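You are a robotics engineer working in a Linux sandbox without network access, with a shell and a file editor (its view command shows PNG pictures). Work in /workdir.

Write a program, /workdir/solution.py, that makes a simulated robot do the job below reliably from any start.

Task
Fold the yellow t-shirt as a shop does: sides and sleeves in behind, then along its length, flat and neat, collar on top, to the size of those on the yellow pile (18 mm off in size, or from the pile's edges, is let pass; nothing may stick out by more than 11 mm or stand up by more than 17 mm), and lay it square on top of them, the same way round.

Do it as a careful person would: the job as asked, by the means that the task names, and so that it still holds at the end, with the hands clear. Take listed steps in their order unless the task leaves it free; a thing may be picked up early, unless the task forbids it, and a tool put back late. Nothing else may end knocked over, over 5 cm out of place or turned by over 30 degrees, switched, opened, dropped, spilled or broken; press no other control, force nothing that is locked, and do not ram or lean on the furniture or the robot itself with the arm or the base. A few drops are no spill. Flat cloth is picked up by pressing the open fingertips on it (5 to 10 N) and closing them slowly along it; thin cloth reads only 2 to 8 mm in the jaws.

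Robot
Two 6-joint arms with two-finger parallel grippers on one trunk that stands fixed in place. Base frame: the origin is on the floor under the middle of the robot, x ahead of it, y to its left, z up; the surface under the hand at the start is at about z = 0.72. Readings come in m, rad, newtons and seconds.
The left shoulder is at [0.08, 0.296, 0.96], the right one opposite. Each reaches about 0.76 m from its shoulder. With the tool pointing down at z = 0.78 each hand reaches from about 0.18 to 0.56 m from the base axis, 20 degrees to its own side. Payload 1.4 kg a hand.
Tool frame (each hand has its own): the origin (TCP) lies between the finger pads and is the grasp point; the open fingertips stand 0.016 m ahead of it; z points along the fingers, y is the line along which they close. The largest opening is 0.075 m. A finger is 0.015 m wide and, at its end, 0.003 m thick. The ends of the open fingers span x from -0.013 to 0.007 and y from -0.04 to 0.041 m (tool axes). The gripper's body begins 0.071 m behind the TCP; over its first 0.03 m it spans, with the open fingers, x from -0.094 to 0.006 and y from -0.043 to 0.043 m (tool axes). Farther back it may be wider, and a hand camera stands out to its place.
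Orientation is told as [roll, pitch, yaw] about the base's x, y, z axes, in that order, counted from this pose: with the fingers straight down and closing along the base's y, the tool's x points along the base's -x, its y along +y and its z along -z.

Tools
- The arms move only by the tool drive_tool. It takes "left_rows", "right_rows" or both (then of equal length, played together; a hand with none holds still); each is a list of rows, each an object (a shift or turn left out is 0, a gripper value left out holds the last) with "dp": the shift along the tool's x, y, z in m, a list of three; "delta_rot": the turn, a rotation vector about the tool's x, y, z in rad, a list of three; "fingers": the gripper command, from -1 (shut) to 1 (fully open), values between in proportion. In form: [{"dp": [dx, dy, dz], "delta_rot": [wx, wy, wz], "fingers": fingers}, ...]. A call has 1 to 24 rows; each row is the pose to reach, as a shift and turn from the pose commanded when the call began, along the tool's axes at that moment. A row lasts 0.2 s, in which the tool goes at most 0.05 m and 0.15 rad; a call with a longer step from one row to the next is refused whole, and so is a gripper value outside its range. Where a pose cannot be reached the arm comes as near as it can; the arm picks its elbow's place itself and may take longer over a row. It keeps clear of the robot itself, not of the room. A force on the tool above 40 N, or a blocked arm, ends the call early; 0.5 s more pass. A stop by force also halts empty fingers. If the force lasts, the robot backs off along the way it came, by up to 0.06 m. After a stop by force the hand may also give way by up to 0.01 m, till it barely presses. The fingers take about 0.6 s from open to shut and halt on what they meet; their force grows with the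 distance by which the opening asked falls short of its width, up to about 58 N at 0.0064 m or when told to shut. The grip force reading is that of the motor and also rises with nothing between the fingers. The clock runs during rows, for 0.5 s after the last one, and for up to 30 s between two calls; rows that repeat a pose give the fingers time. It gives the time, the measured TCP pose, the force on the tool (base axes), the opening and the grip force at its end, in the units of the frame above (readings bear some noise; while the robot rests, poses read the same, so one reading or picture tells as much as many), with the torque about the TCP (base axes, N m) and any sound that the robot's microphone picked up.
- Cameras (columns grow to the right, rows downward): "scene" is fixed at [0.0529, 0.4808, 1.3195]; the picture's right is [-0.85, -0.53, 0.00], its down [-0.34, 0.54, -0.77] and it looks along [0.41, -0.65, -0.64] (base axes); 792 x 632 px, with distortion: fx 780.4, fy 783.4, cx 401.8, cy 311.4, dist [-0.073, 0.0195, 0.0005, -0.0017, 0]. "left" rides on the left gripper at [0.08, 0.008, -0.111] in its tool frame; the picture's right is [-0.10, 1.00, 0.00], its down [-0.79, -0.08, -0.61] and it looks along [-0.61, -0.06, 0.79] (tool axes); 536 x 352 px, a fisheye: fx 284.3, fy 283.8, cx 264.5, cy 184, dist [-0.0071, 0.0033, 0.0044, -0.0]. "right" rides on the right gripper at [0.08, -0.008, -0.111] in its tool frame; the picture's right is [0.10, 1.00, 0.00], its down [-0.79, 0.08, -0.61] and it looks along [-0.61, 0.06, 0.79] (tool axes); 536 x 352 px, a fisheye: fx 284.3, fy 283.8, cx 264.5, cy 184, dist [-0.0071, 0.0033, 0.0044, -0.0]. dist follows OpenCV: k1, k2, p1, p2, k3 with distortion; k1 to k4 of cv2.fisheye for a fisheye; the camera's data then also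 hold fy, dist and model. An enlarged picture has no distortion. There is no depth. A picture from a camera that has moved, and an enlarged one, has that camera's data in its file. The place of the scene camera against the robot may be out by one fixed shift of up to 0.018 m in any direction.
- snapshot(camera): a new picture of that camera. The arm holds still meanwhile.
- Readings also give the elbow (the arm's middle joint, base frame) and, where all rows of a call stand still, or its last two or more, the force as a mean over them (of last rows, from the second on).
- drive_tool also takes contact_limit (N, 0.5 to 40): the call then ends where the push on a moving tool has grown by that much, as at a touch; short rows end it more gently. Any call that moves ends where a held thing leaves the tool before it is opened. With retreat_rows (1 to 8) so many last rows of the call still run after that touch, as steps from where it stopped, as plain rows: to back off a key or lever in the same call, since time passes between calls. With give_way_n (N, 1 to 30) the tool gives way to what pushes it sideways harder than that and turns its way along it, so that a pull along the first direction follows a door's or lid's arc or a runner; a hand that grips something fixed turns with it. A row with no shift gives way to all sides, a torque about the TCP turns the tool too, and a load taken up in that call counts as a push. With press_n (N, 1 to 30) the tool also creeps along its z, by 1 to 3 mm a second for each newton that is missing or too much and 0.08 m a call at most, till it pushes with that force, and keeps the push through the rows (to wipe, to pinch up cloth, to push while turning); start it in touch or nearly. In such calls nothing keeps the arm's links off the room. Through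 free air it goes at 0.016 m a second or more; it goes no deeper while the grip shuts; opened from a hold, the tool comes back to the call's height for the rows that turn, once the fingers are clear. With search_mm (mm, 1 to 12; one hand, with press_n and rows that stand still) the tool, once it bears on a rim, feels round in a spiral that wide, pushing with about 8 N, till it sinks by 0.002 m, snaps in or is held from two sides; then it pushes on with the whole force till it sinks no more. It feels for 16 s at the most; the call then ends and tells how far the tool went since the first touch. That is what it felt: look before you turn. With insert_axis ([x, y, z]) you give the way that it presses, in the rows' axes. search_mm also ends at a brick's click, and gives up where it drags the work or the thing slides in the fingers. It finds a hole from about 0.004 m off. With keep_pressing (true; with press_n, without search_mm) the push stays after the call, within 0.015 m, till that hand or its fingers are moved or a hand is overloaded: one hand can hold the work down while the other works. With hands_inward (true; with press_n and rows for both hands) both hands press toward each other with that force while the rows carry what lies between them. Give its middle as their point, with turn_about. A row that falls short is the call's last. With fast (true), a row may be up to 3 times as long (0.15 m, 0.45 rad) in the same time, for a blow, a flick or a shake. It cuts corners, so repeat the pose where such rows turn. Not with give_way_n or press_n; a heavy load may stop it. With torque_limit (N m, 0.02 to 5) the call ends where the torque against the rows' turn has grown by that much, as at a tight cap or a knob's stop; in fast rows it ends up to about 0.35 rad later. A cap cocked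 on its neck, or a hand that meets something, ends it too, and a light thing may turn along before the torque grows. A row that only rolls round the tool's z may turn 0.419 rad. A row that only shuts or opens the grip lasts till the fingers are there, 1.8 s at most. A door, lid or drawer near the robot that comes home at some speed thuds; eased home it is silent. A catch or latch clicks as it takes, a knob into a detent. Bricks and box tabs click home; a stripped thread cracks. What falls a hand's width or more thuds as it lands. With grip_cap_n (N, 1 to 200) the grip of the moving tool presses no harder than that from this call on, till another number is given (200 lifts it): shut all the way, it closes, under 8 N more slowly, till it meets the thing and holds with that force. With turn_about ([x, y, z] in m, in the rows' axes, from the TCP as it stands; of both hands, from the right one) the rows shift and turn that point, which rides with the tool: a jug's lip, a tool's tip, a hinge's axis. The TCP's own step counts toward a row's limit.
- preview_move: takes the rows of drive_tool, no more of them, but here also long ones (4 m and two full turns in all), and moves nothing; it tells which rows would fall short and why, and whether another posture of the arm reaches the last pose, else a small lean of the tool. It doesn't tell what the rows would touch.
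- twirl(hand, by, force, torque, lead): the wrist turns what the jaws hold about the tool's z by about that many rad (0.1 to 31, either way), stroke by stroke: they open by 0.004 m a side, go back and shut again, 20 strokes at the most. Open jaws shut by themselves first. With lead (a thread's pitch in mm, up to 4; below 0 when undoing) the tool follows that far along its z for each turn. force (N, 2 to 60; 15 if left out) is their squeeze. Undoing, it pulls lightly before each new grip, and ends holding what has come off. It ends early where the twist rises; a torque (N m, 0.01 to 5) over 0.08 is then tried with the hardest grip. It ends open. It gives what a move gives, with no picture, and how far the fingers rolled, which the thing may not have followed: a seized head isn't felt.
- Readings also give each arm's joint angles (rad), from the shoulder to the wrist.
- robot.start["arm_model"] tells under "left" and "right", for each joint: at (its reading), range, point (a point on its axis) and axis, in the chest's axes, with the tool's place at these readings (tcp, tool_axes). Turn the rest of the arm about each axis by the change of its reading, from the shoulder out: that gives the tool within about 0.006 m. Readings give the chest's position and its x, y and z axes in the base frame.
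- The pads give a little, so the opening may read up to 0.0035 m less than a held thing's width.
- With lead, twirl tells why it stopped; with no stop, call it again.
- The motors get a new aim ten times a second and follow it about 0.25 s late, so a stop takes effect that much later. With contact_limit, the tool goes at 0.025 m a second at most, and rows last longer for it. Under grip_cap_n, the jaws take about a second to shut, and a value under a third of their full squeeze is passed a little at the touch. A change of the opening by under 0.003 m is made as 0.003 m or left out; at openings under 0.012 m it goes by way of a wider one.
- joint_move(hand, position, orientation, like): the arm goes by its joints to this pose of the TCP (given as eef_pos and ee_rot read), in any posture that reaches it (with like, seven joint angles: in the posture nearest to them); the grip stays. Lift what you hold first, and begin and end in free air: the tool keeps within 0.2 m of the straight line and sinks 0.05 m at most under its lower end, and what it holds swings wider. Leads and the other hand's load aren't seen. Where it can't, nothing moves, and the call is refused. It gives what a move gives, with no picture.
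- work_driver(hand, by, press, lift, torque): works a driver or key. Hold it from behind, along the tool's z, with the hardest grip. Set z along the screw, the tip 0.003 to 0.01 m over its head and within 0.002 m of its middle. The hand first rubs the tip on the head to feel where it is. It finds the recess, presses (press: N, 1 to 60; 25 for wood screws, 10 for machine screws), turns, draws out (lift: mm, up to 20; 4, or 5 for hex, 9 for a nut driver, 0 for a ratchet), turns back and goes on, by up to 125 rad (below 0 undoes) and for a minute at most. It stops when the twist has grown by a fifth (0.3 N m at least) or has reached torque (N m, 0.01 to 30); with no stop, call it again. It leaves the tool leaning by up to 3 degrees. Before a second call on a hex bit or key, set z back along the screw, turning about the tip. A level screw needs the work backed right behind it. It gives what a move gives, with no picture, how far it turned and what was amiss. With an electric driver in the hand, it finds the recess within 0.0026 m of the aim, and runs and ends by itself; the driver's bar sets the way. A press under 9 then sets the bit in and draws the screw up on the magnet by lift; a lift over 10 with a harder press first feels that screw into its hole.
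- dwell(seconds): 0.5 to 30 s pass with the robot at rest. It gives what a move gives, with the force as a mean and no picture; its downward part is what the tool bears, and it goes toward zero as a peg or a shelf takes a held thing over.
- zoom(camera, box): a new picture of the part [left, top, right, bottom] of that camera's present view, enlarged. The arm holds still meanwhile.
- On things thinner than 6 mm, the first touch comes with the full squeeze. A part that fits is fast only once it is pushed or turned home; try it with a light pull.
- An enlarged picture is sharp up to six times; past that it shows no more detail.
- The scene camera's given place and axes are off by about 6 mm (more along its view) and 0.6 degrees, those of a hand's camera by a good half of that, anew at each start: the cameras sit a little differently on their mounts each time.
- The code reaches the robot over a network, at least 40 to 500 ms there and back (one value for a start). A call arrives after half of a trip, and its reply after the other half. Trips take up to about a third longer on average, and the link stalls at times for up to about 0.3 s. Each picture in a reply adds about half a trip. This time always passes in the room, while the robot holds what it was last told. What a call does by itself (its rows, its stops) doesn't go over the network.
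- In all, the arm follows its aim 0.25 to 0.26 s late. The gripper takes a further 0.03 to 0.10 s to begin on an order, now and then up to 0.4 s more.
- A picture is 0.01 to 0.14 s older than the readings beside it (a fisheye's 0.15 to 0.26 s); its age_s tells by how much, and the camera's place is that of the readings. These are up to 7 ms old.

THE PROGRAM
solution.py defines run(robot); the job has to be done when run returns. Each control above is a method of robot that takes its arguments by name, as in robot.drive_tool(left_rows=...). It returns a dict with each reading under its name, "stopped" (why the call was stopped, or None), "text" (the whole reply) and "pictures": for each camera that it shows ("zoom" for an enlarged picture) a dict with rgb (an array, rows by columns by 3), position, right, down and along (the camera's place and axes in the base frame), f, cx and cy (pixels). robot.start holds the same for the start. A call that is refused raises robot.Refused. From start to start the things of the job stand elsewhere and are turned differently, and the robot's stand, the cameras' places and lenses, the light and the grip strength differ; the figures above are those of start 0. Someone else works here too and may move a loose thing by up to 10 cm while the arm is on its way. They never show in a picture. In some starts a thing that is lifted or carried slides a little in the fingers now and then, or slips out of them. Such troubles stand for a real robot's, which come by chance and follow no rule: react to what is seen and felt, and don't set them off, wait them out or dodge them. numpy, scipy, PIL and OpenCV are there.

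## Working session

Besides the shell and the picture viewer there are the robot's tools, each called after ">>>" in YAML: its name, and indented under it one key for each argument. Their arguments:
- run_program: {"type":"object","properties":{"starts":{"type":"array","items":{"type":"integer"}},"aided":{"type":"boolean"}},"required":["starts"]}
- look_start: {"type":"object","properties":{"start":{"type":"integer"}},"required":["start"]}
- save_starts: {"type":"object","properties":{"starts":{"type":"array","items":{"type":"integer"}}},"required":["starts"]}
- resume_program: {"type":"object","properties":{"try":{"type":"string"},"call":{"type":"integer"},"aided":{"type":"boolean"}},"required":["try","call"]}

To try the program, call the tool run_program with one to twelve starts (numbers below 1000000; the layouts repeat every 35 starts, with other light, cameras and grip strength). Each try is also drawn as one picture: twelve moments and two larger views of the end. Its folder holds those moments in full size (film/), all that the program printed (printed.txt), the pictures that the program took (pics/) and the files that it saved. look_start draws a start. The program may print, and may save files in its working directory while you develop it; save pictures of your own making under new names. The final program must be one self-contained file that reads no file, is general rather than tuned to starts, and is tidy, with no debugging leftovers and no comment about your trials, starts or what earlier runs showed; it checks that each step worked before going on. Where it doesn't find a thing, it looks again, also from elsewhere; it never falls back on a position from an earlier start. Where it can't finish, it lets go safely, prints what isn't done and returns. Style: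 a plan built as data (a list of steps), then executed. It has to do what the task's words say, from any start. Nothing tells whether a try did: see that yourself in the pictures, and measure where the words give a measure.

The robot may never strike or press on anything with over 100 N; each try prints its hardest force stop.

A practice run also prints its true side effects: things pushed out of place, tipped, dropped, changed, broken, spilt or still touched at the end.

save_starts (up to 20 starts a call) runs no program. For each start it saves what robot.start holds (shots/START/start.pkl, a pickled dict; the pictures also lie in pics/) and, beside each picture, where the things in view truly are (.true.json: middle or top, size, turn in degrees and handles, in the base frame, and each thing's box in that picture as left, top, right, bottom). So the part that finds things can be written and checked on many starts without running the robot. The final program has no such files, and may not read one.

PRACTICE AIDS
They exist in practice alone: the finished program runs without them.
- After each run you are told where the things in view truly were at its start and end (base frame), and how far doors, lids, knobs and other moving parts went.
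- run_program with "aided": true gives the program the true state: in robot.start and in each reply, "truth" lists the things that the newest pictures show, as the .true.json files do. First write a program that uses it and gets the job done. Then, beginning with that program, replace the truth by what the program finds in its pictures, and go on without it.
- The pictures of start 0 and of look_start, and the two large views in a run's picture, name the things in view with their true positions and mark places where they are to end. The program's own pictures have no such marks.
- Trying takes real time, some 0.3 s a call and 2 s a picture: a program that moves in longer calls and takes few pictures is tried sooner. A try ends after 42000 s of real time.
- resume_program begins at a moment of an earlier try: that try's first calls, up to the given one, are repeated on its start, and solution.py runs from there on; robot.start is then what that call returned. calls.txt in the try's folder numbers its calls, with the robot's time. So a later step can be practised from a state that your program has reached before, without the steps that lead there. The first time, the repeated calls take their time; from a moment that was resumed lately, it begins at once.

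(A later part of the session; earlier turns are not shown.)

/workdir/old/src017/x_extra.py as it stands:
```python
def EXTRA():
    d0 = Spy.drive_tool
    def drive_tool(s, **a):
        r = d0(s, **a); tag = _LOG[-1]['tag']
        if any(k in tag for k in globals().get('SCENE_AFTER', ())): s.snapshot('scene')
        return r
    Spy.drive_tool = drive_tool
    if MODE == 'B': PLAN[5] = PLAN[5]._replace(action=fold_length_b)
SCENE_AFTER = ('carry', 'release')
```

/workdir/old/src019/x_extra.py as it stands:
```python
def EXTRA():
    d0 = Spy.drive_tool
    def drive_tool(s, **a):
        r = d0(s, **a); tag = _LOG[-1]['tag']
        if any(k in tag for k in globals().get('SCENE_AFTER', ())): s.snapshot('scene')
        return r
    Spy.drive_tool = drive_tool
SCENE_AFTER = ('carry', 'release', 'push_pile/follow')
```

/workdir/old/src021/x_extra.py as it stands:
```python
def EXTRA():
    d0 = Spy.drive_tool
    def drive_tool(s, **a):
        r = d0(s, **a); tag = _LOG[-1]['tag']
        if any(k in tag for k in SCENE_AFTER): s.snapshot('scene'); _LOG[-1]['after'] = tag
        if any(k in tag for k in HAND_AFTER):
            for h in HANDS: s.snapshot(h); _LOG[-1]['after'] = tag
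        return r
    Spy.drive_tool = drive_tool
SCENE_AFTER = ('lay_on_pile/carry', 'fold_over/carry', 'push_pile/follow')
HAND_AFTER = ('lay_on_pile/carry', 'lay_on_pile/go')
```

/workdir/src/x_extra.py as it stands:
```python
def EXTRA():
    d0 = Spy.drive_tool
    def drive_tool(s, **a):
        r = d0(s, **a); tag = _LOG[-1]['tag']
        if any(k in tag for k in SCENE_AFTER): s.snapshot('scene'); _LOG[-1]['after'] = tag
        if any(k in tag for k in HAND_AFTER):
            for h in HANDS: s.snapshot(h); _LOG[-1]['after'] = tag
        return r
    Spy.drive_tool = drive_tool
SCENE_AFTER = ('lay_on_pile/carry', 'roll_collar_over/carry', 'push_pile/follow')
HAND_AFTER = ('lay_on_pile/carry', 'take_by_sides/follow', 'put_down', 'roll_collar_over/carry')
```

```bash
cd /workdir && ls && cat mk11.py && wc -l solution.py src/*.py
```

```text
build.py
cal1.py
cal2.py
cal3.py
cal4.py
cal5.py
cam.py
d2.py
d3.py
dry.py
e1.py
e2.py
e3.py
e4.py
e5.py
e6.py
fake.py
kin.py
lg.py
lib0.py
lib1.py
lib2.py
mk10.py
mk11.py
mk5.py
mk6.py
mk7.py
mk8.py
mk9.py
mkvar.py
mont.py
off.py
old
p1.py
p2.py
p3.py
pics
pl1.py
r1.py
r2.py
r3.py
r4.py
r5.py
r6.py
r7.py
r8.py
rep.py
runs
seg.py
shots
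solution.py
src
start0
t1.py
t10.py
t11.py
t12.py
t13.py
t2.py
t3.py
t4.py
t5.py
t6.py
t7.py
t8.py
t9.py
tfake.py
tmp
truths.py
v
vis0.py
w1.py
from build import *
import sys
S=[5,3,4,26,7,13,16,30,9,29,34,8]; V={}
for i,s in enumerate(S):
    lean,bite=[20,35,48][i%3],[.03,.04][i//3%2]
    V[s]=dict(CUFFING=True,SIDE_PINCHES=[(.208,.105),(-.2185,.097)],CARRY_GRIP=(.05,8,lean,bite)) if i<6 else dict(CUFFING=False,FOLD_HEIGHT=.145,STRIP_PLACE=[.5,.07],SIDE_PINCHES=[(.208,.102),(-.2185,.101)],CARRY_GRIP=(.088,8,lean,bite))
if sys.argv[1:]==['dry']:
    import d3; d3.check(V)
else: build(V,open('src/x_ghost.py' if sys.argv[1:] else 'src/x_extra.py').read()+'PLAN.pop()\n'); print(list(V))
  1042 solution.py
   166 src/a_geom.py
   197 src/b_vision.py
    33 src/c_shapes.py
   133 src/d_move.py
   436 src/e_job.py
    11 src/x_extra.py
    27 src/x_ghost.py
    66 src/z_dev.py
  2111 total
```

```bash
cd /workdir && cat src/e_job.py
```

```text
# ---------------------------------------------------------------- the job

ELSEWHERE = np.array([[0, 0, 0, 0, 0, 0], [0.03, 0.04, 0.05, 15, 0, 0], [-0.02, -0.04, 0.07, -15, -8, 0]])
SURVEY = [{"left": [0.28, 0.20, 0.975, -10, 0, 0], "right": [0.28, -0.30, 0.975, -10, 0, 0]},
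          {"left": [0.28, 0.20, 0.975, -35, 0, 0], "right": [0.28, -0.15, 0.975, 25, 0, 0]}]
PARKED = [0.32, 0.30, 0.96, -20, 0, 0]
SLANT = 53                            # the heading at which both hands reach the shirt's left side
SIDE_PINCHES = [(0.208, 0.106), (HEM + 0.025, 0.095)]
SIDE_SPAN = 0.428
SIDE_END = -0.018
SIDE_OPENING, SIDE_FORCE = 0.035, 7
STRIP_PLACE = np.array([0.545, 0.07])
TURN_POINTS = [(0.11, 0.03), (-0.15, -0.03)]
FOLD_AT = -0.006
FOLD_SPAN, FOLD_TILTS, FOLD_OPENING, FOLD_FORCE = 0.165, (25, 25), 0.05, 12
FOLD_HEIGHT, CUFFING = 0.14, True
ROLL_GRIP, CARRY_GRIP = (0.036, 30, 22, 0.024), (0.05, 8, 35, 0.035)
GAP, GRIPPED = 0.012, 0.012
TOP_LENGTH = 0.234
STAGES = (0.5, 0)
AGREE = 0.6


class Job:
    """The hands, and the shirt and the pile as last seen."""

    def __init__(self, robot):
        self.hands = Hands(robot)
        self.shirt = self.pile = self.home = None
        self.attempt = 0

    def sight(self, pictures, guess, doubt, least_edges=20):
        """The thing as the pictures show it, or None. The hands are then steered by what they saw."""
        thing = fit(pictures, guess, doubt, 2.5 * PLAY)
        if thing.edge_count < least_edges or thing.agreement < AGREE:
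            return None
        for picture in pictures:
            picture.arm.error = picture.error
        return thing

    def find(self, expected, view, name):
        """Look for a thing round the place where it is expected, from elsewhere if need be."""
        x, y = expected.place
        for shift in ELSEWHERE:
            for hand in view:
                self.hands.arms[hand].error = self.hands.arms[hand].usual_error
            self.hands.move({hand: view[hand] + shift for hand in view}, WIDE)
            pictures = self.hands.look(view)
            guess = search(pictures, expected.shape, (x - 0.13, x + 0.13, y - 0.13, y + 0.13), expected.heading + np.arange(-42, 43, 6))
            thing = self.sight(pictures, guess, 0.05, 35)
            if thing:
                return thing
        raise Trouble(f"the {name} is not to be seen as it should lie")

    def find_shirt(self):
        y = self.shirt.place[1]
        view = {"left": [0.30, y + 0.17, 0.965, -15, 0, 0], "right": [0.28, min(y - 0.17, -0.1), 0.965, 22, 0, 0]}
        self.shirt = self.find(self.shirt, view, "shirt")

    def find_pile(self):
        view = {"right": [*self.pile.at(-0.05, 0), self.pile.shape.top + 0.19, self.pile.heading, 0, 0]}
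        self.pile = self.find(self.pile, view, "pile")

    def look_again(self, thing, part):
        """A thing's place by the part of it that is in view; as it was, if that cannot be made out."""
        seen = self.sight(self.hands.look(), Thing(part, thing.place, thing.heading, thing.warp), 0.03)
        return Thing(thing.shape, seen.place, seen.heading, seen.warp) if seen else thing

    def take(self, poses_for, heights, opening, force):
        """Come down on the shirt by stages, see it anew from each, and pinch it."""
        for height in heights:
            self.hands.move(poses_for(height))
            self.shirt = self.look_again(self.shirt, self.shirt.shape)
        self.hands.pinch(poses_for(0), opening + 0.01 * self.attempt, force, (0.67, 0.33, 0) if self.attempt else STAGES)

    def turn(self, place, heading, points, yaw, opening, delay):
        """Slide the shirt to a new place and heading under both hands; a delay over 1 holds the shift back."""
        shirt, count = self.shirt, int(np.clip(abs(heading - self.shirt.heading) / 4.4, 10, 22))
        paths = {hand: [] for hand in HANDS}
        for k in np.r_[0, eased(count)]:
            stage = Thing(shirt.shape, shirt.place + (place - shirt.place) * k ** delay, shirt.heading + (heading - shirt.heading) * k, shirt.warp)
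            for hand, point in zip(HANDS, np.array(points) * (1 + 0.01 * k)):
                tilt = self.hands.arms[hand].tilt_needed(stage.at(*point), stage.heading + yaw) * (shirt.shape is STRIP)
                paths[hand].append([*stage.at(*point), shirt.shape.top, stage.heading + yaw, tilt, 0])
        self.hands.slide({hand: np.array(path) for hand, path in paths.items()}, 5, opening)
        self.shirt = Thing(shirt.shape, place, heading)

    def axis(self):
        """A point on the middle line of the strip or packet, abreast of the badge, and that line's heading."""
        shirt = self.shirt
        near, far = ((shirt.at(u, v) + shirt.at(u, -v)) / 2 for u, v in shirt.shape.anchors[[0, len(shirt.shape.anchors) // 2 - 1]])
        heading = bearing(far - near)
        return near + unit(heading) * ((shirt.at(*shirt.shape.badge) - near) @ unit(heading)), heading

    def fold_over(self, where, ways, counts):
        """Pinch the strip across, at a distance behind the badge, and take the pinch along ways of (ahead, height, swing)."""

        def row(ahead, height, swing, span=FOLD_SPAN):
            point, heading = self.axis()
            return [*(point + (ahead - where()) * unit(heading)), TABLE + height, heading, span, swing, *FOLD_TILTS]

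        self.take(lambda height: abreast(row(0, 0.013 + height, 0, FOLD_SPAN + max(height - 0.04, 0)), True), (0.12, 0.04), FOLD_OPENING, FOLD_FORCE)
        for way, count in zip(ways, counts):
            self.hands.carry(abreast(curve([row(*stage) for stage in way], count), True))
        *end, _, heading = row(*ways[-1][-1])[:4]
        self.hands.release(-0.012 * unit(heading), 0.04)
        return np.array(end), heading

    def take_by_sides(self, behind, pitch, lean, bite):
        """Grip both side edges this far behind the neck: one fingertip rests on the cloth, the other comes along the table.

        Gives the row with which the hands hold them."""
        hands, slant = self.hands, np.cos(np.radians(lean))
        wide, u = (bite + GAP) / slant, self.shirt.shape.badge[0] + NECK - BADGE - behind

        def row(outward, height, opening):
            left, right = self.shirt.at(u, HALF + 0.004), self.shirt.at(u, -HALF - 0.004)
            return [*(left + right) / 2, TABLE + height, self.axis()[1], np.linalg.norm(left - right) + 2 * outward, pitch, lean, opening]

        for height in 0.11, 0.04:
            hands.move(astride(row(GAP + height / 5, height, wide)), wide)
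            self.shirt = self.look_again(self.shirt, self.shirt.shape)
        hands.press(astride(row(GAP + 0.004 * np.tan(np.radians(lean)), 0.008, wide)), 6, wide, 8)
        held = row(GRIPPED * slant - bite, 0, GRIPPED)
        rows = np.linspace(row(GAP, 0, wide), held, 7)[[0, 1, 2, 3, 4, 5, 6, 6, 6]]
        rows[-3:, 2] += 0.002
        paths = astride(rows)
        hands.follow({hand: path + [0, 0, hands.now(hand)[2] - path[0, 2], 0, 0, 0] for hand, path in paths.items()}, np.r_[wide, rows[:6, 7], 0, 0])
        hands.check_hold(TWO_PLIES)
        return np.array(held)

    def put_down(self, held, bite):
        """Undo a grip on the side edges, and leave outward and upward."""
        slant = np.cos(np.radians(held[6]))
        opened = held + [0, 0, 0, 0, 2 * (bite + GAP - GRIPPED * slant), 0, 0, (bite + GAP) / slant - GRIPPED]
        rows = np.vstack([np.linspace(held, opened, 5)[1:], curve([opened, opened + [0, 0, 0.012, 0, 0.03, 0, 0, 0], opened + [0, 0, 0.08, 0, 0.05, 0, 0, 0]], 5)])
        self.hands.follow(astride(rows), rows[:, 7])

    def pile_left(self):
        return max(self.pile.at(u, WIDTH / 2 + 0.008)[1] for u in (-LENGTH / 2, LENGTH / 2))

    def let_go(self):
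        """Lay down what the hands hold, open them and raise them."""
        hands = self.hands
        if any(HOLDING < arm.opening < 0.022 for arm in hands.arms.values()):
            tips = [arm.tip() for arm in hands.arms.values()]
            floor = PILE_TOP if any(np.linalg.norm(tip[:2] - self.pile.place) < 0.16 for tip in tips) else TABLE
            goals = hands.shifted(HANDS, [0, 0, min(floor + 0.03 - min(tip[2] for tip in tips), 0)])
            hands.move({hand: goal * [1, 1, 1, 1, 1, 0.4] for hand, goal in goals.items()})
        hands.release([0, 0], 0.04)


def survey(job):
    """Find the shirt and the pile, and learn the arms' errors from the shirt's known outline."""
    pictures = []
    for view in SURVEY:
        job.hands.move({hand: view[hand] + ELSEWHERE[job.attempt] for hand in HANDS}, WIDE)
        pictures += job.hands.look()
    guess = search(pictures, FLAT, (0.28, 0.64, -0.2, 0.28), np.arange(-40, 41, 5))
    shirt = fit(pictures, guess, 0.05, ERROR_SPREAD, (0.06, 0.045, 0.03, 0.018, 0.01, 0.008))
    if shirt.edge_count < 120 or shirt.agreement < 0.85:
        raise Trouble("no yellow t-shirt is seen lying flat")
    for arm in job.hands.arms.values():
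        arm.usual_error = arm.error = np.mean([picture.error for picture in pictures if picture.arm is arm], 0)
    job.shirt = Thing(SHIRT, shirt.place, shirt.heading)
    area = (0.22, 0.58, -0.64, min(shirt.place[1] - 0.27, -0.18))
    job.pile = search([picture for picture in pictures if picture.arm.hand == "right"], PILE, area, np.arange(-40, 41, 5))


def pile_is_seen(job):
    job.find_pile()


def turn_shirt(job):
    job.find_shirt()
    shirt = job.shirt
    room = np.clip(job.pile_left() + 0.315 - shirt.place[1], 0, 0.03) * (job.attempt == 0)
    sleeve = np.clip(0.61 - shirt.at(0, 0.17)[0], 0.07, 0.1)
    job.turn(np.array([0.495, shirt.place[1] + room]), SLANT, [(sleeve, 0.17), (-0.14, -0.115)], -40, 0.05, 0.8)


def side_is_in_reach(job):
    job.find_shirt()
    far, near = (job.shirt.at(*pinch)[0] for pinch in SIDE_PINCHES)
    if abs(job.shirt.heading - SLANT) > 12 or near < 0.245 or far > 0.58:
        raise Trouble("the shirt's left side is out of reach")


def fold_sides(job):
    """Hang the shirt from its left fold, lay its right side down, and lay the body back over it."""
    hands = job.hands
    tilt = hands.arms["left"].tilt_needed(job.shirt.at(*SIDE_PINCHES[0]), job.shirt.heading)

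    def over(height):
        return np.r_[between(*(job.shirt.at(*pinch) for pinch in SIDE_PINCHES), SHIRT.top + height), 0, tilt, 0]

    def at(out, height, swing, rise):
        return [*(origin + out * unit(-3)), TABLE + height, -3, SIDE_SPAN, swing, 8, 0, *unit(180 - rise)]

    job.take(lambda height: abreast(over(height), False), (0.08, 0.03), SIDE_OPENING, SIDE_FORCE)
    begin = np.r_[over(0), 0, 0]
    origin = np.array([STRIP_PLACE[0] - 0.095, max(job.pile_left() + 0.275, min(0.03, job.shirt.place[1] + 0.04))])
    lifted = [*(begin[:2] + [0.012, -0.008]), TABLE + 0.08, begin[3] + 2, SIDE_SPAN, 7, tilt, 0, 0, 0]
    swung = [*((begin[:2] + origin) / 2 + [0.02, 0]), TABLE + 0.27, (begin[3] - 3) / 2, SIDE_SPAN, 26, tilt / 2 + 8, 4, 0, 0]
    hanging, spread = at(0, 0.41, 46, 90), at(0.19, 0.2, 36, 90)
    for waypoints, count in [
            ([begin, lifted], 4),
            ([lifted, swung, hanging], 13),
            ([hanging, at(0.02, 0.37, 44, 90), spread], 10),
            ([spread, at(SIDE_END + 0.118, 0.118, 27, 45), at(SIDE_END + 0.022, 0.035, 25, 10), at(SIDE_END, 0.014, 25, 0)], 12)]:
        rows = curve(waypoints, count)
        paths = abreast(rows[:, :8], False)
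        for hand, (_, v) in zip(HANDS, SIDE_PINCHES):
            paths[hand][:, [0, 2]] += 2 * (v - 0.095) * rows[:, 8:]
        hands.carry(paths)
    hands.release([-0.02, 0])
    job.shirt = Thing(STRIP, origin + (SIDE_END + 0.093) * unit(-3), 88)


def sides_are_in(job):
    job.find_shirt()


def turn_strip(job):
    job.turn(STRIP_PLACE, -3, TURN_POINTS, -25, WIDE, 2)


def strip_is_ahead(job):
    job.find_shirt()
    if abs(job.shirt.heading) > 16 or np.linalg.norm(job.shirt.place - STRIP_PLACE) > 0.04:
        raise Trouble("the strip does not lie straight ahead")


def turn_hem_under(job):
    """Lift the strip near its hem till that hangs, and lay it down backward."""
    if not CUFFING:
        return

    def where():
        point, heading = job.axis()
        return (point - job.shirt.at(HEM, 0)) @ unit(heading) - CUFF

    top, end = (0.06, CUFF + 0.008, 25), 0.065 - CUFF
    end, heading = job.fold_over(where, [[(0, 0.013, 0), (0.02, 0.08, 10), top],
                                         [top, (0.052, CUFF - 0.025, 25), (end + 0.07, 0.65 * CUFF, 22), (end + 0.012, 0.04, 18), (end, 0.016, 16)]], [8, 12])
    job.shirt = Thing(CUFFED, end - (HEM + CUFF + 0.022) * unit(heading), heading)


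def hem_is_under(job):
    if CUFFING:
        job.find_shirt()


def roll_collar_over(job):
    """Lift the strip by its shoulders, lay more of it on its face behind the hem, and lay the rest forward over that."""
    behind, pitch, _, bite = ROLL_GRIP
    held = job.take_by_sides(*ROLL_GRIP)
    way = unit(held[3])
    length, top = (held[:2] - job.shirt.at(CUFF_SIDE[0][0], 0)) @ way, TOP_LENGTH - behind
    fold = top - 2 * length

    def at(ahead, height, pitch):
        return np.r_[held[:2] + ahead * way, TABLE + height, held[3:5], pitch, held[6:]]

    lifted, hanging, turning = at(-0.02, 0.05, pitch), at(0.02 - length, length - 0.025, 20), at(fold, top - 0.02, 8)
    laid = at(fold + top, 0.014, pitch + 5)
    for waypoints, count in [
            ([held, lifted], 4),
            ([lifted, at(-0.12, 0.15, pitch), hanging, turning], 20),
            ([turning, at(fold + top - 0.095, 0.135, 25), at(fold + top - 0.018, 0.045, pitch + 8), laid], 13)]:
        job.hands.carry(astride(curve(waypoints, count)))
    job.put_down(laid, bite)
    job.shirt = Thing(PACKET, laid[:2] + (behind - 0.12) * way, held[3])


def fold_in_half(job):
    """Lift the strip by its middle, and lay it down backward with the hem's half below."""
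    if CUFFING:
        return roll_collar_over(job)
    h = FOLD_HEIGHT
    trail, end = np.interp(h, [0.11, 0.13, 0.15, 0.17, 0.19], [0.155, 0.135, 0.113, 0.088, 0.06]), 0.272 - job.shirt.at(FOLD_AT, 0)[0]
    ahead = end + 0.21 + trail
    top, over = (ahead, h, 25), (end + 0.075, h, 18)
    ways = [[(0, 0.013, 0), (0.35 * ahead, 0.08, 10), top], [top, over], [over, (end + 0.025, 0.06, 12), (end, 0.018, 9)]]
    end, heading = job.fold_over(lambda: BADGE - FOLD_AT, ways, [8, 10, 8])
    job.shirt = Thing(PACKET, end + 0.1 * unit(heading), heading)


def packet_is_folded(job):
    job.find_shirt()


def near_pile(job):
    """The pile where both hands reach it, turned so that a straight push on its side takes it home."""
    home, y = job.home, job.shirt.place[1] - 0.33
    place = np.array([np.clip(home.place[0] + (home.place[1] - y) * np.tan(np.radians(home.heading)), 0.39, 0.40), y])
    return Thing(PILE, place, np.clip(bearing(home.place - place) + 90, -3, 8))


def fetch_pile(job):
    """Press on the middle of the pile and draw it."""
    job.find_pile()
    job.home = job.home or job.pile
    pile, goal = job.pile, near_pile(job)
    begin, way = np.r_[pile.place, PILE_TOP, pile.heading, 0, 0], np.r_[goal.place - pile.place, 0, goal.heading - pile.heading, 0, 0]
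    way[:2] += 0.01 * unit(bearing(way))
    steps = np.r_[0, eased(int(np.clip(np.linalg.norm(way[:2]) / 0.015, 8, 24)))]
    job.hands.slide({"right": begin + steps[:, None] * way}, 10, WIDE)
    job.pile = goal


def pile_is_near(job):
    job.find_pile()
    if np.linalg.norm(job.pile.place - near_pile(job).place) > 0.035:
        raise Trouble("the pile is not within reach of both hands")


def lay_on_pile(job):
    """Take the packet by both sides at the shoulders, set its fold on the pile's near end and lay it forward."""
    hands, (behind, pitch, _, bite) = job.hands, CARRY_GRIP
    held = job.take_by_sides(*CARRY_GRIP)
    way = unit(held[3])
    length = (held[:2] - job.shirt.at(-0.12, 0)) @ way
    end = (length - behind) / 2

    def at(ahead, height, pitch):
        return np.r_[held[:2] + ahead * way, TABLE + height, held[3:5], pitch, held[6:]]

    def on_pile(along, height, pitch):
        return np.r_[job.pile.at(along, -0.005), PILE_TOP + height, job.pile.heading, held[4], pitch, held[6:]]

    lifted, over = at(-0.012, 0.055, 20), on_pile(end - length + 0.03, length + 0.035, 45)
    halfway, laid = on_pile(end - 0.27 * length, 0.68 * length, 42), on_pile(end, 0.008, 20)
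    for waypoints, count in [
            ([held, lifted], 4),
            ([lifted, at(-0.07, length - 0.01, 35), at(-0.11, length + 0.1, 42), over], 18),
            ([over, on_pile(end - length + 0.03, length + 0.003, 45), on_pile(end - length + 0.06, length - 0.012, 45), halfway], 9),
            ([halfway, on_pile(end - 0.01, 0.04, 36), laid], 8)]:
        hands.carry(astride(curve(waypoints, count)))
    job.put_down(laid, bite)
    hands.move({"left": PARKED, "right": [*job.pile.at(-0.05, -0.06), 0.98, job.pile.heading + 20, 0, 0]}, WIDE)
    job.pile = Thing(ON_PILE, job.pile.place, job.pile.heading)


def shirt_is_on_pile(job):
    job.find_pile()


def push_pile(job, travel, heading):
    """Push on the lowest shirt's left side with both fingertips, and steer it to a heading on the way."""
    hands, pile = job.hands, job.pile
    steps = np.r_[0, eased(int(np.clip(travel / 0.013 + 3, 6, 20)))]
    headings = pile.heading + steps * np.clip(heading - pile.heading, -180 * travel, 180 * travel)
    ways = unit(headings - 90).T
    places = pile.place + np.cumsum(ways * np.diff(steps, prepend=0)[:, None], 0) * travel

    def at(i, back=0, z=TABLE + 0.011):
        return [*(places[i] - ways[i] * (WIDTH / 2 + back)), z, headings[i] + 90, -15, 0]

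    hands.move({"right": at(0, 0.045, 0.88)}, WIDE)
    hands.move({"right": at(0, 0.045)})
    hands.follow({"right": [at(0, 0.03), at(0, 0.015)] + [at(i) for i in range(len(steps))]})
    hands.follow({"right": curve([at(-1), at(-1, 0.03, TABLE + 0.02), at(-1, 0.04, 0.88)], 7)})
    job.pile = Thing(pile.shape, places[-1], headings[-1])


def return_pile(job):
    """Push the pile home by stages, and turn it toward its first heading in the last one."""
    if job.home is None:
        return
    job.hands.move({"left": PARKED})
    for _ in range(4):
        way = job.home.place - job.pile.place
        left, straight = way @ unit(job.pile.heading - 90), bearing(way) + 90
        if left < 0.015:
            break
        if left > 0.16:
            push_pile(job, min(left - 0.1, 0.14), 1.5 * straight - 0.5 * job.pile.heading)
        else:
            push_pile(job, left, np.average([2 * straight - job.pile.heading, job.home.heading], weights=[left ** 2, 0.19 ** 2]))
        job.find_pile()


def pile_is_home(job):
    if job.home and (np.linalg.norm(job.home.place - job.pile.place) > 0.04 or abs(job.home.heading - job.pile.heading) > 25):
        raise Trouble("the pile is not back in its place")


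Step = namedtuple("Step", "name action check tries tidying", defaults=(3, False))

PLAN = [
    Step("find the shirt and the pile", survey, pile_is_seen),
    Step("turn the shirt within reach of both hands", turn_shirt, side_is_in_reach),
    Step("fold the sides and sleeves in behind", fold_sides, sides_are_in),
    Step("turn the shirt back", turn_strip, strip_is_ahead),
    Step("turn the hem under", turn_hem_under, hem_is_under),
    Step("fold the shirt along its length", fold_in_half, packet_is_folded),
    Step("draw the pile within reach", fetch_pile, pile_is_near),
    Step("lay the shirt on the pile", lay_on_pile, shirt_is_on_pile),
    Step("push the pile back to its place", return_pile, pile_is_home, 1, True),
]


def carry_out(job, step):
    """Do a step till its check passes. Gives what is wrong in the end, or None."""
    before = job.shirt and job.shirt.shape, job.pile and job.pile.shape
    for job.attempt in range(step.tries):
        try:
            if job.attempt and step.action in (fold_sides, turn_strip, turn_hem_under, fold_in_half, lay_on_pile):
                job.find_shirt()
            step.action(job)
            step.check(job)
            return None
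        except Trouble as trouble:
            wrong = trouble
            try:
                job.let_go()
            except Trouble:
                break
            if before[0] and before != (job.shirt.shape, job.pile.shape):
                break
    return wrong


def run(robot):
    job, failed = Job(robot), False
    for step in PLAN:
        if failed and not step.tidying:
            print(f"Not done: {step.name}.")
            continue
        wrong = carry_out(job, step)
        if wrong:
            print(f"Not done: {step.name} ({wrong}).")
            failed = True
```

```bash
cd /workdir && cat src/d_move.py
```

```text
# ---------------------------------------------------------------- moving

ROW_SHIFT, ROW_TURN, CALL_ROWS = 0.048, 0.145, 24
HOLDING = 0.0012                      # shut jaws that read wider than this have cloth between them
TWO_PLIES = 0.0022                    # and wider than this, a pinch of both the front and the back


def finger_command(opening):
    return float(np.clip(2 * opening / WIDE - 1, -1, 1))


def abreast(rows, facing):
    """Both hands' poses from rows of x, y, z, heading, span, swing, left tilt, right tilt.

    The hands stand side by side across the heading and close along it; swing brings the fingers of both
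    forward. The right hand is turned to the left, and the left one either faces it or is turned alike.
    """
    x, y, z, heading, span, swing, *tilts = np.atleast_2d(rows).T
    paths = {}
    for hand, side, tilt in zip(HANDS, (1, -1), tilts):
        out, turn = side * span / 2 * unit(heading + 90), -side if facing else 1
        paths[hand] = np.column_stack([x + out[0], y + out[1], z, heading + 90 * turn, tilt, swing * turn])
    return paths


def astride(rows):
    """Both hands' poses from rows of x, y, z, heading, span, pitch, lean, opening.

    The hands close across the heading and lean toward each other; the place and the span are those of
    their outer fingertips. Pitch brings the fingers of both forward.
    """
    x, y, z, heading, span, pitch, lean, opening = np.atleast_2d(rows).T
    paths = {}
    for hand, side in zip(HANDS, (1, -1)):
        turn = Rotation.from_euler("ZYX", np.column_stack([heading, -pitch, -side * lean]), degrees=True)
        out = np.column_stack([*(side * span / 2 * unit(heading + 90)), 0 * z])
        yaw, roll, tilt = turn.as_euler("ZXY", degrees=True).T
        middle = np.column_stack([x, y, z]) + out - turn.apply([0, side / 2, 0]) * opening[:, None]
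        paths[hand] = np.column_stack([middle, yaw, -tilt, -roll])
    return paths


def between(left, right, z):
    """The x, y, z, heading and span with which the hands stand at two places."""
    return [*(left + right) / 2, z, (bearing(left - right) + 90) % 360 - 180, np.linalg.norm(left - right)]


class Hands:
    """Both arms, with their grips and cameras."""

    def __init__(self, robot):
        self.robot = robot
        self.arms = {hand: Arm(hand, robot.start) for hand in HANDS}

    def drive(self, rows, **options):
        try:
            reply = self.robot.drive_tool(**{hand + "_rows": rows[hand] for hand in rows}, **options)
        except self.robot.Refused as refusal:
            raise Trouble(f"a move was refused: {refusal}") from refusal
        for arm in self.arms.values():
            arm.read(reply)
        if reply["stopped"]:
            raise Trouble(f"a move was stopped: {reply['stopped']}")

    def follow(self, paths, opening=None, **options):
        """Take the fingertips through poses, a row for each, with more rows where a step is too long."""
        arms = [self.arms[hand] for hand in paths]
        aims = list(zip(*(arm.aims(np.atleast_2d(paths[arm.hand])) for arm in arms)))
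        stages, grips = [[(arm.tcp, arm.rotation) for arm in arms]], []
        for stage, width in zip(aims, np.broadcast_to(opening, len(aims))):
            steps = [(p0, r0, p1 - p0, rotvec(r0.T @ r1)) for (p0, r0), (p1, r1) in zip(stages[-1], stage)]
            count = 1 + int(max(max(np.linalg.norm(shift) / ROW_SHIFT, np.linalg.norm(turn) / ROW_TURN) for *_, shift, turn in steps))
            stages += [[(p0 + shift * k, r0 @ turned(turn * k)) for p0, r0, shift, turn in steps] for k in np.arange(1, count + 1) / count]
            grips += [{} if width is None else {"fingers": finger_command(width)}] * count
        for arm in arms:
            arm.pose = np.atleast_2d(paths[arm.hand])[-1]
        for first in range(0, len(grips), CALL_ROWS):
            begin, *chunk = stages[first:first + CALL_ROWS + 1]
            self.drive({arm.hand: [{"dp": (r0.T @ (stage[i][0] - p0)).tolist(), "delta_rot": rotvec(r0.T @ stage[i][1]).tolist(), **grip}
                                   for stage, grip in zip(chunk, grips[first:])] for i, (arm, (p0, r0)) in enumerate(zip(arms, begin))}, **options)
        for arm in arms:
            if np.linalg.norm(arm.tip() - arm.pose[:3]) > 0.03:
                raise Trouble(f"the {arm.hand} hand does not get where it should")

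    def move(self, goals, opening=None):
        """Go straight to a pose for each hand, and come to rest gently."""
        begins = {hand: self.now(hand) for hand in goals}
        ways = {hand: np.ravel(goals[hand]) - begins[hand] for hand in goals}
        count = 3 + int(max(max(np.linalg.norm(way[:3]) / 0.028, np.linalg.norm(way[3:]) / 5) for way in ways.values()))
        self.follow({hand: begins[hand] + eased(count)[:, None] * ways[hand] for hand in goals}, opening)

    def now(self, hand):
        return np.r_[self.arms[hand].tip(), self.arms[hand].pose[3:]]

    def shifted(self, hands, shift):
        return {hand: self.now(hand) + np.r_[shift, 0, 0, 0] for hand in hands}

    def press(self, poses, force, opening, rows=4):
        """Set the open fingertips down at these poses and press."""
        self.move(poses, opening)
        self.drive({hand: [{"dp": [0, 0, 0]}] * rows for hand in poses}, press_n=force)

    def slide(self, paths, force, opening):
        """Come down at the start of each path, press, take what lies there along the paths, and rise."""
        self.move({hand: path[0] + [0, 0, 0.07, 0, 0, 0] for hand, path in paths.items()}, opening)
        self.press({hand: path[0] for hand, path in paths.items()}, force, opening)
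        self.follow({hand: path[1:] - path[0] + self.now(hand) for hand, path in paths.items()}, press_n=force)
        self.move(self.shifted(paths, [0, 0, 0.07]))

    def pinch(self, poses, opening, force, stages=(0.5, 0)):
        """Pick up flat cloth: press the open fingertips on it and close them slowly."""
        self.press(poses, force, opening)
        self.drive({hand: [{"fingers": finger_command(opening * k)} for k in stages] for hand in poses}, press_n=force)
        self.check_hold(TWO_PLIES)

    def check_hold(self, least=HOLDING):
        for hand, arm in self.arms.items():
            if arm.opening < least:
                raise Trouble(f"the {hand} hand does not hold the cloth")

    def carry(self, paths):
        self.follow(paths)
        self.check_hold()

    def release(self, away, opening=0.03):
        """Open a little, then leave upward and to the side."""
        leave = np.outer([0, 0.02, 0.04, 0.4, 1], np.r_[away, 0.065, 0, 0, 0])
        self.follow({hand: self.now(hand) + leave for hand in HANDS}, opening)

    def look(self, hands=HANDS):
        return [Picture(self.robot.snapshot(camera=hand)["pictures"][hand], self.arms[hand]) for hand in hands]
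```

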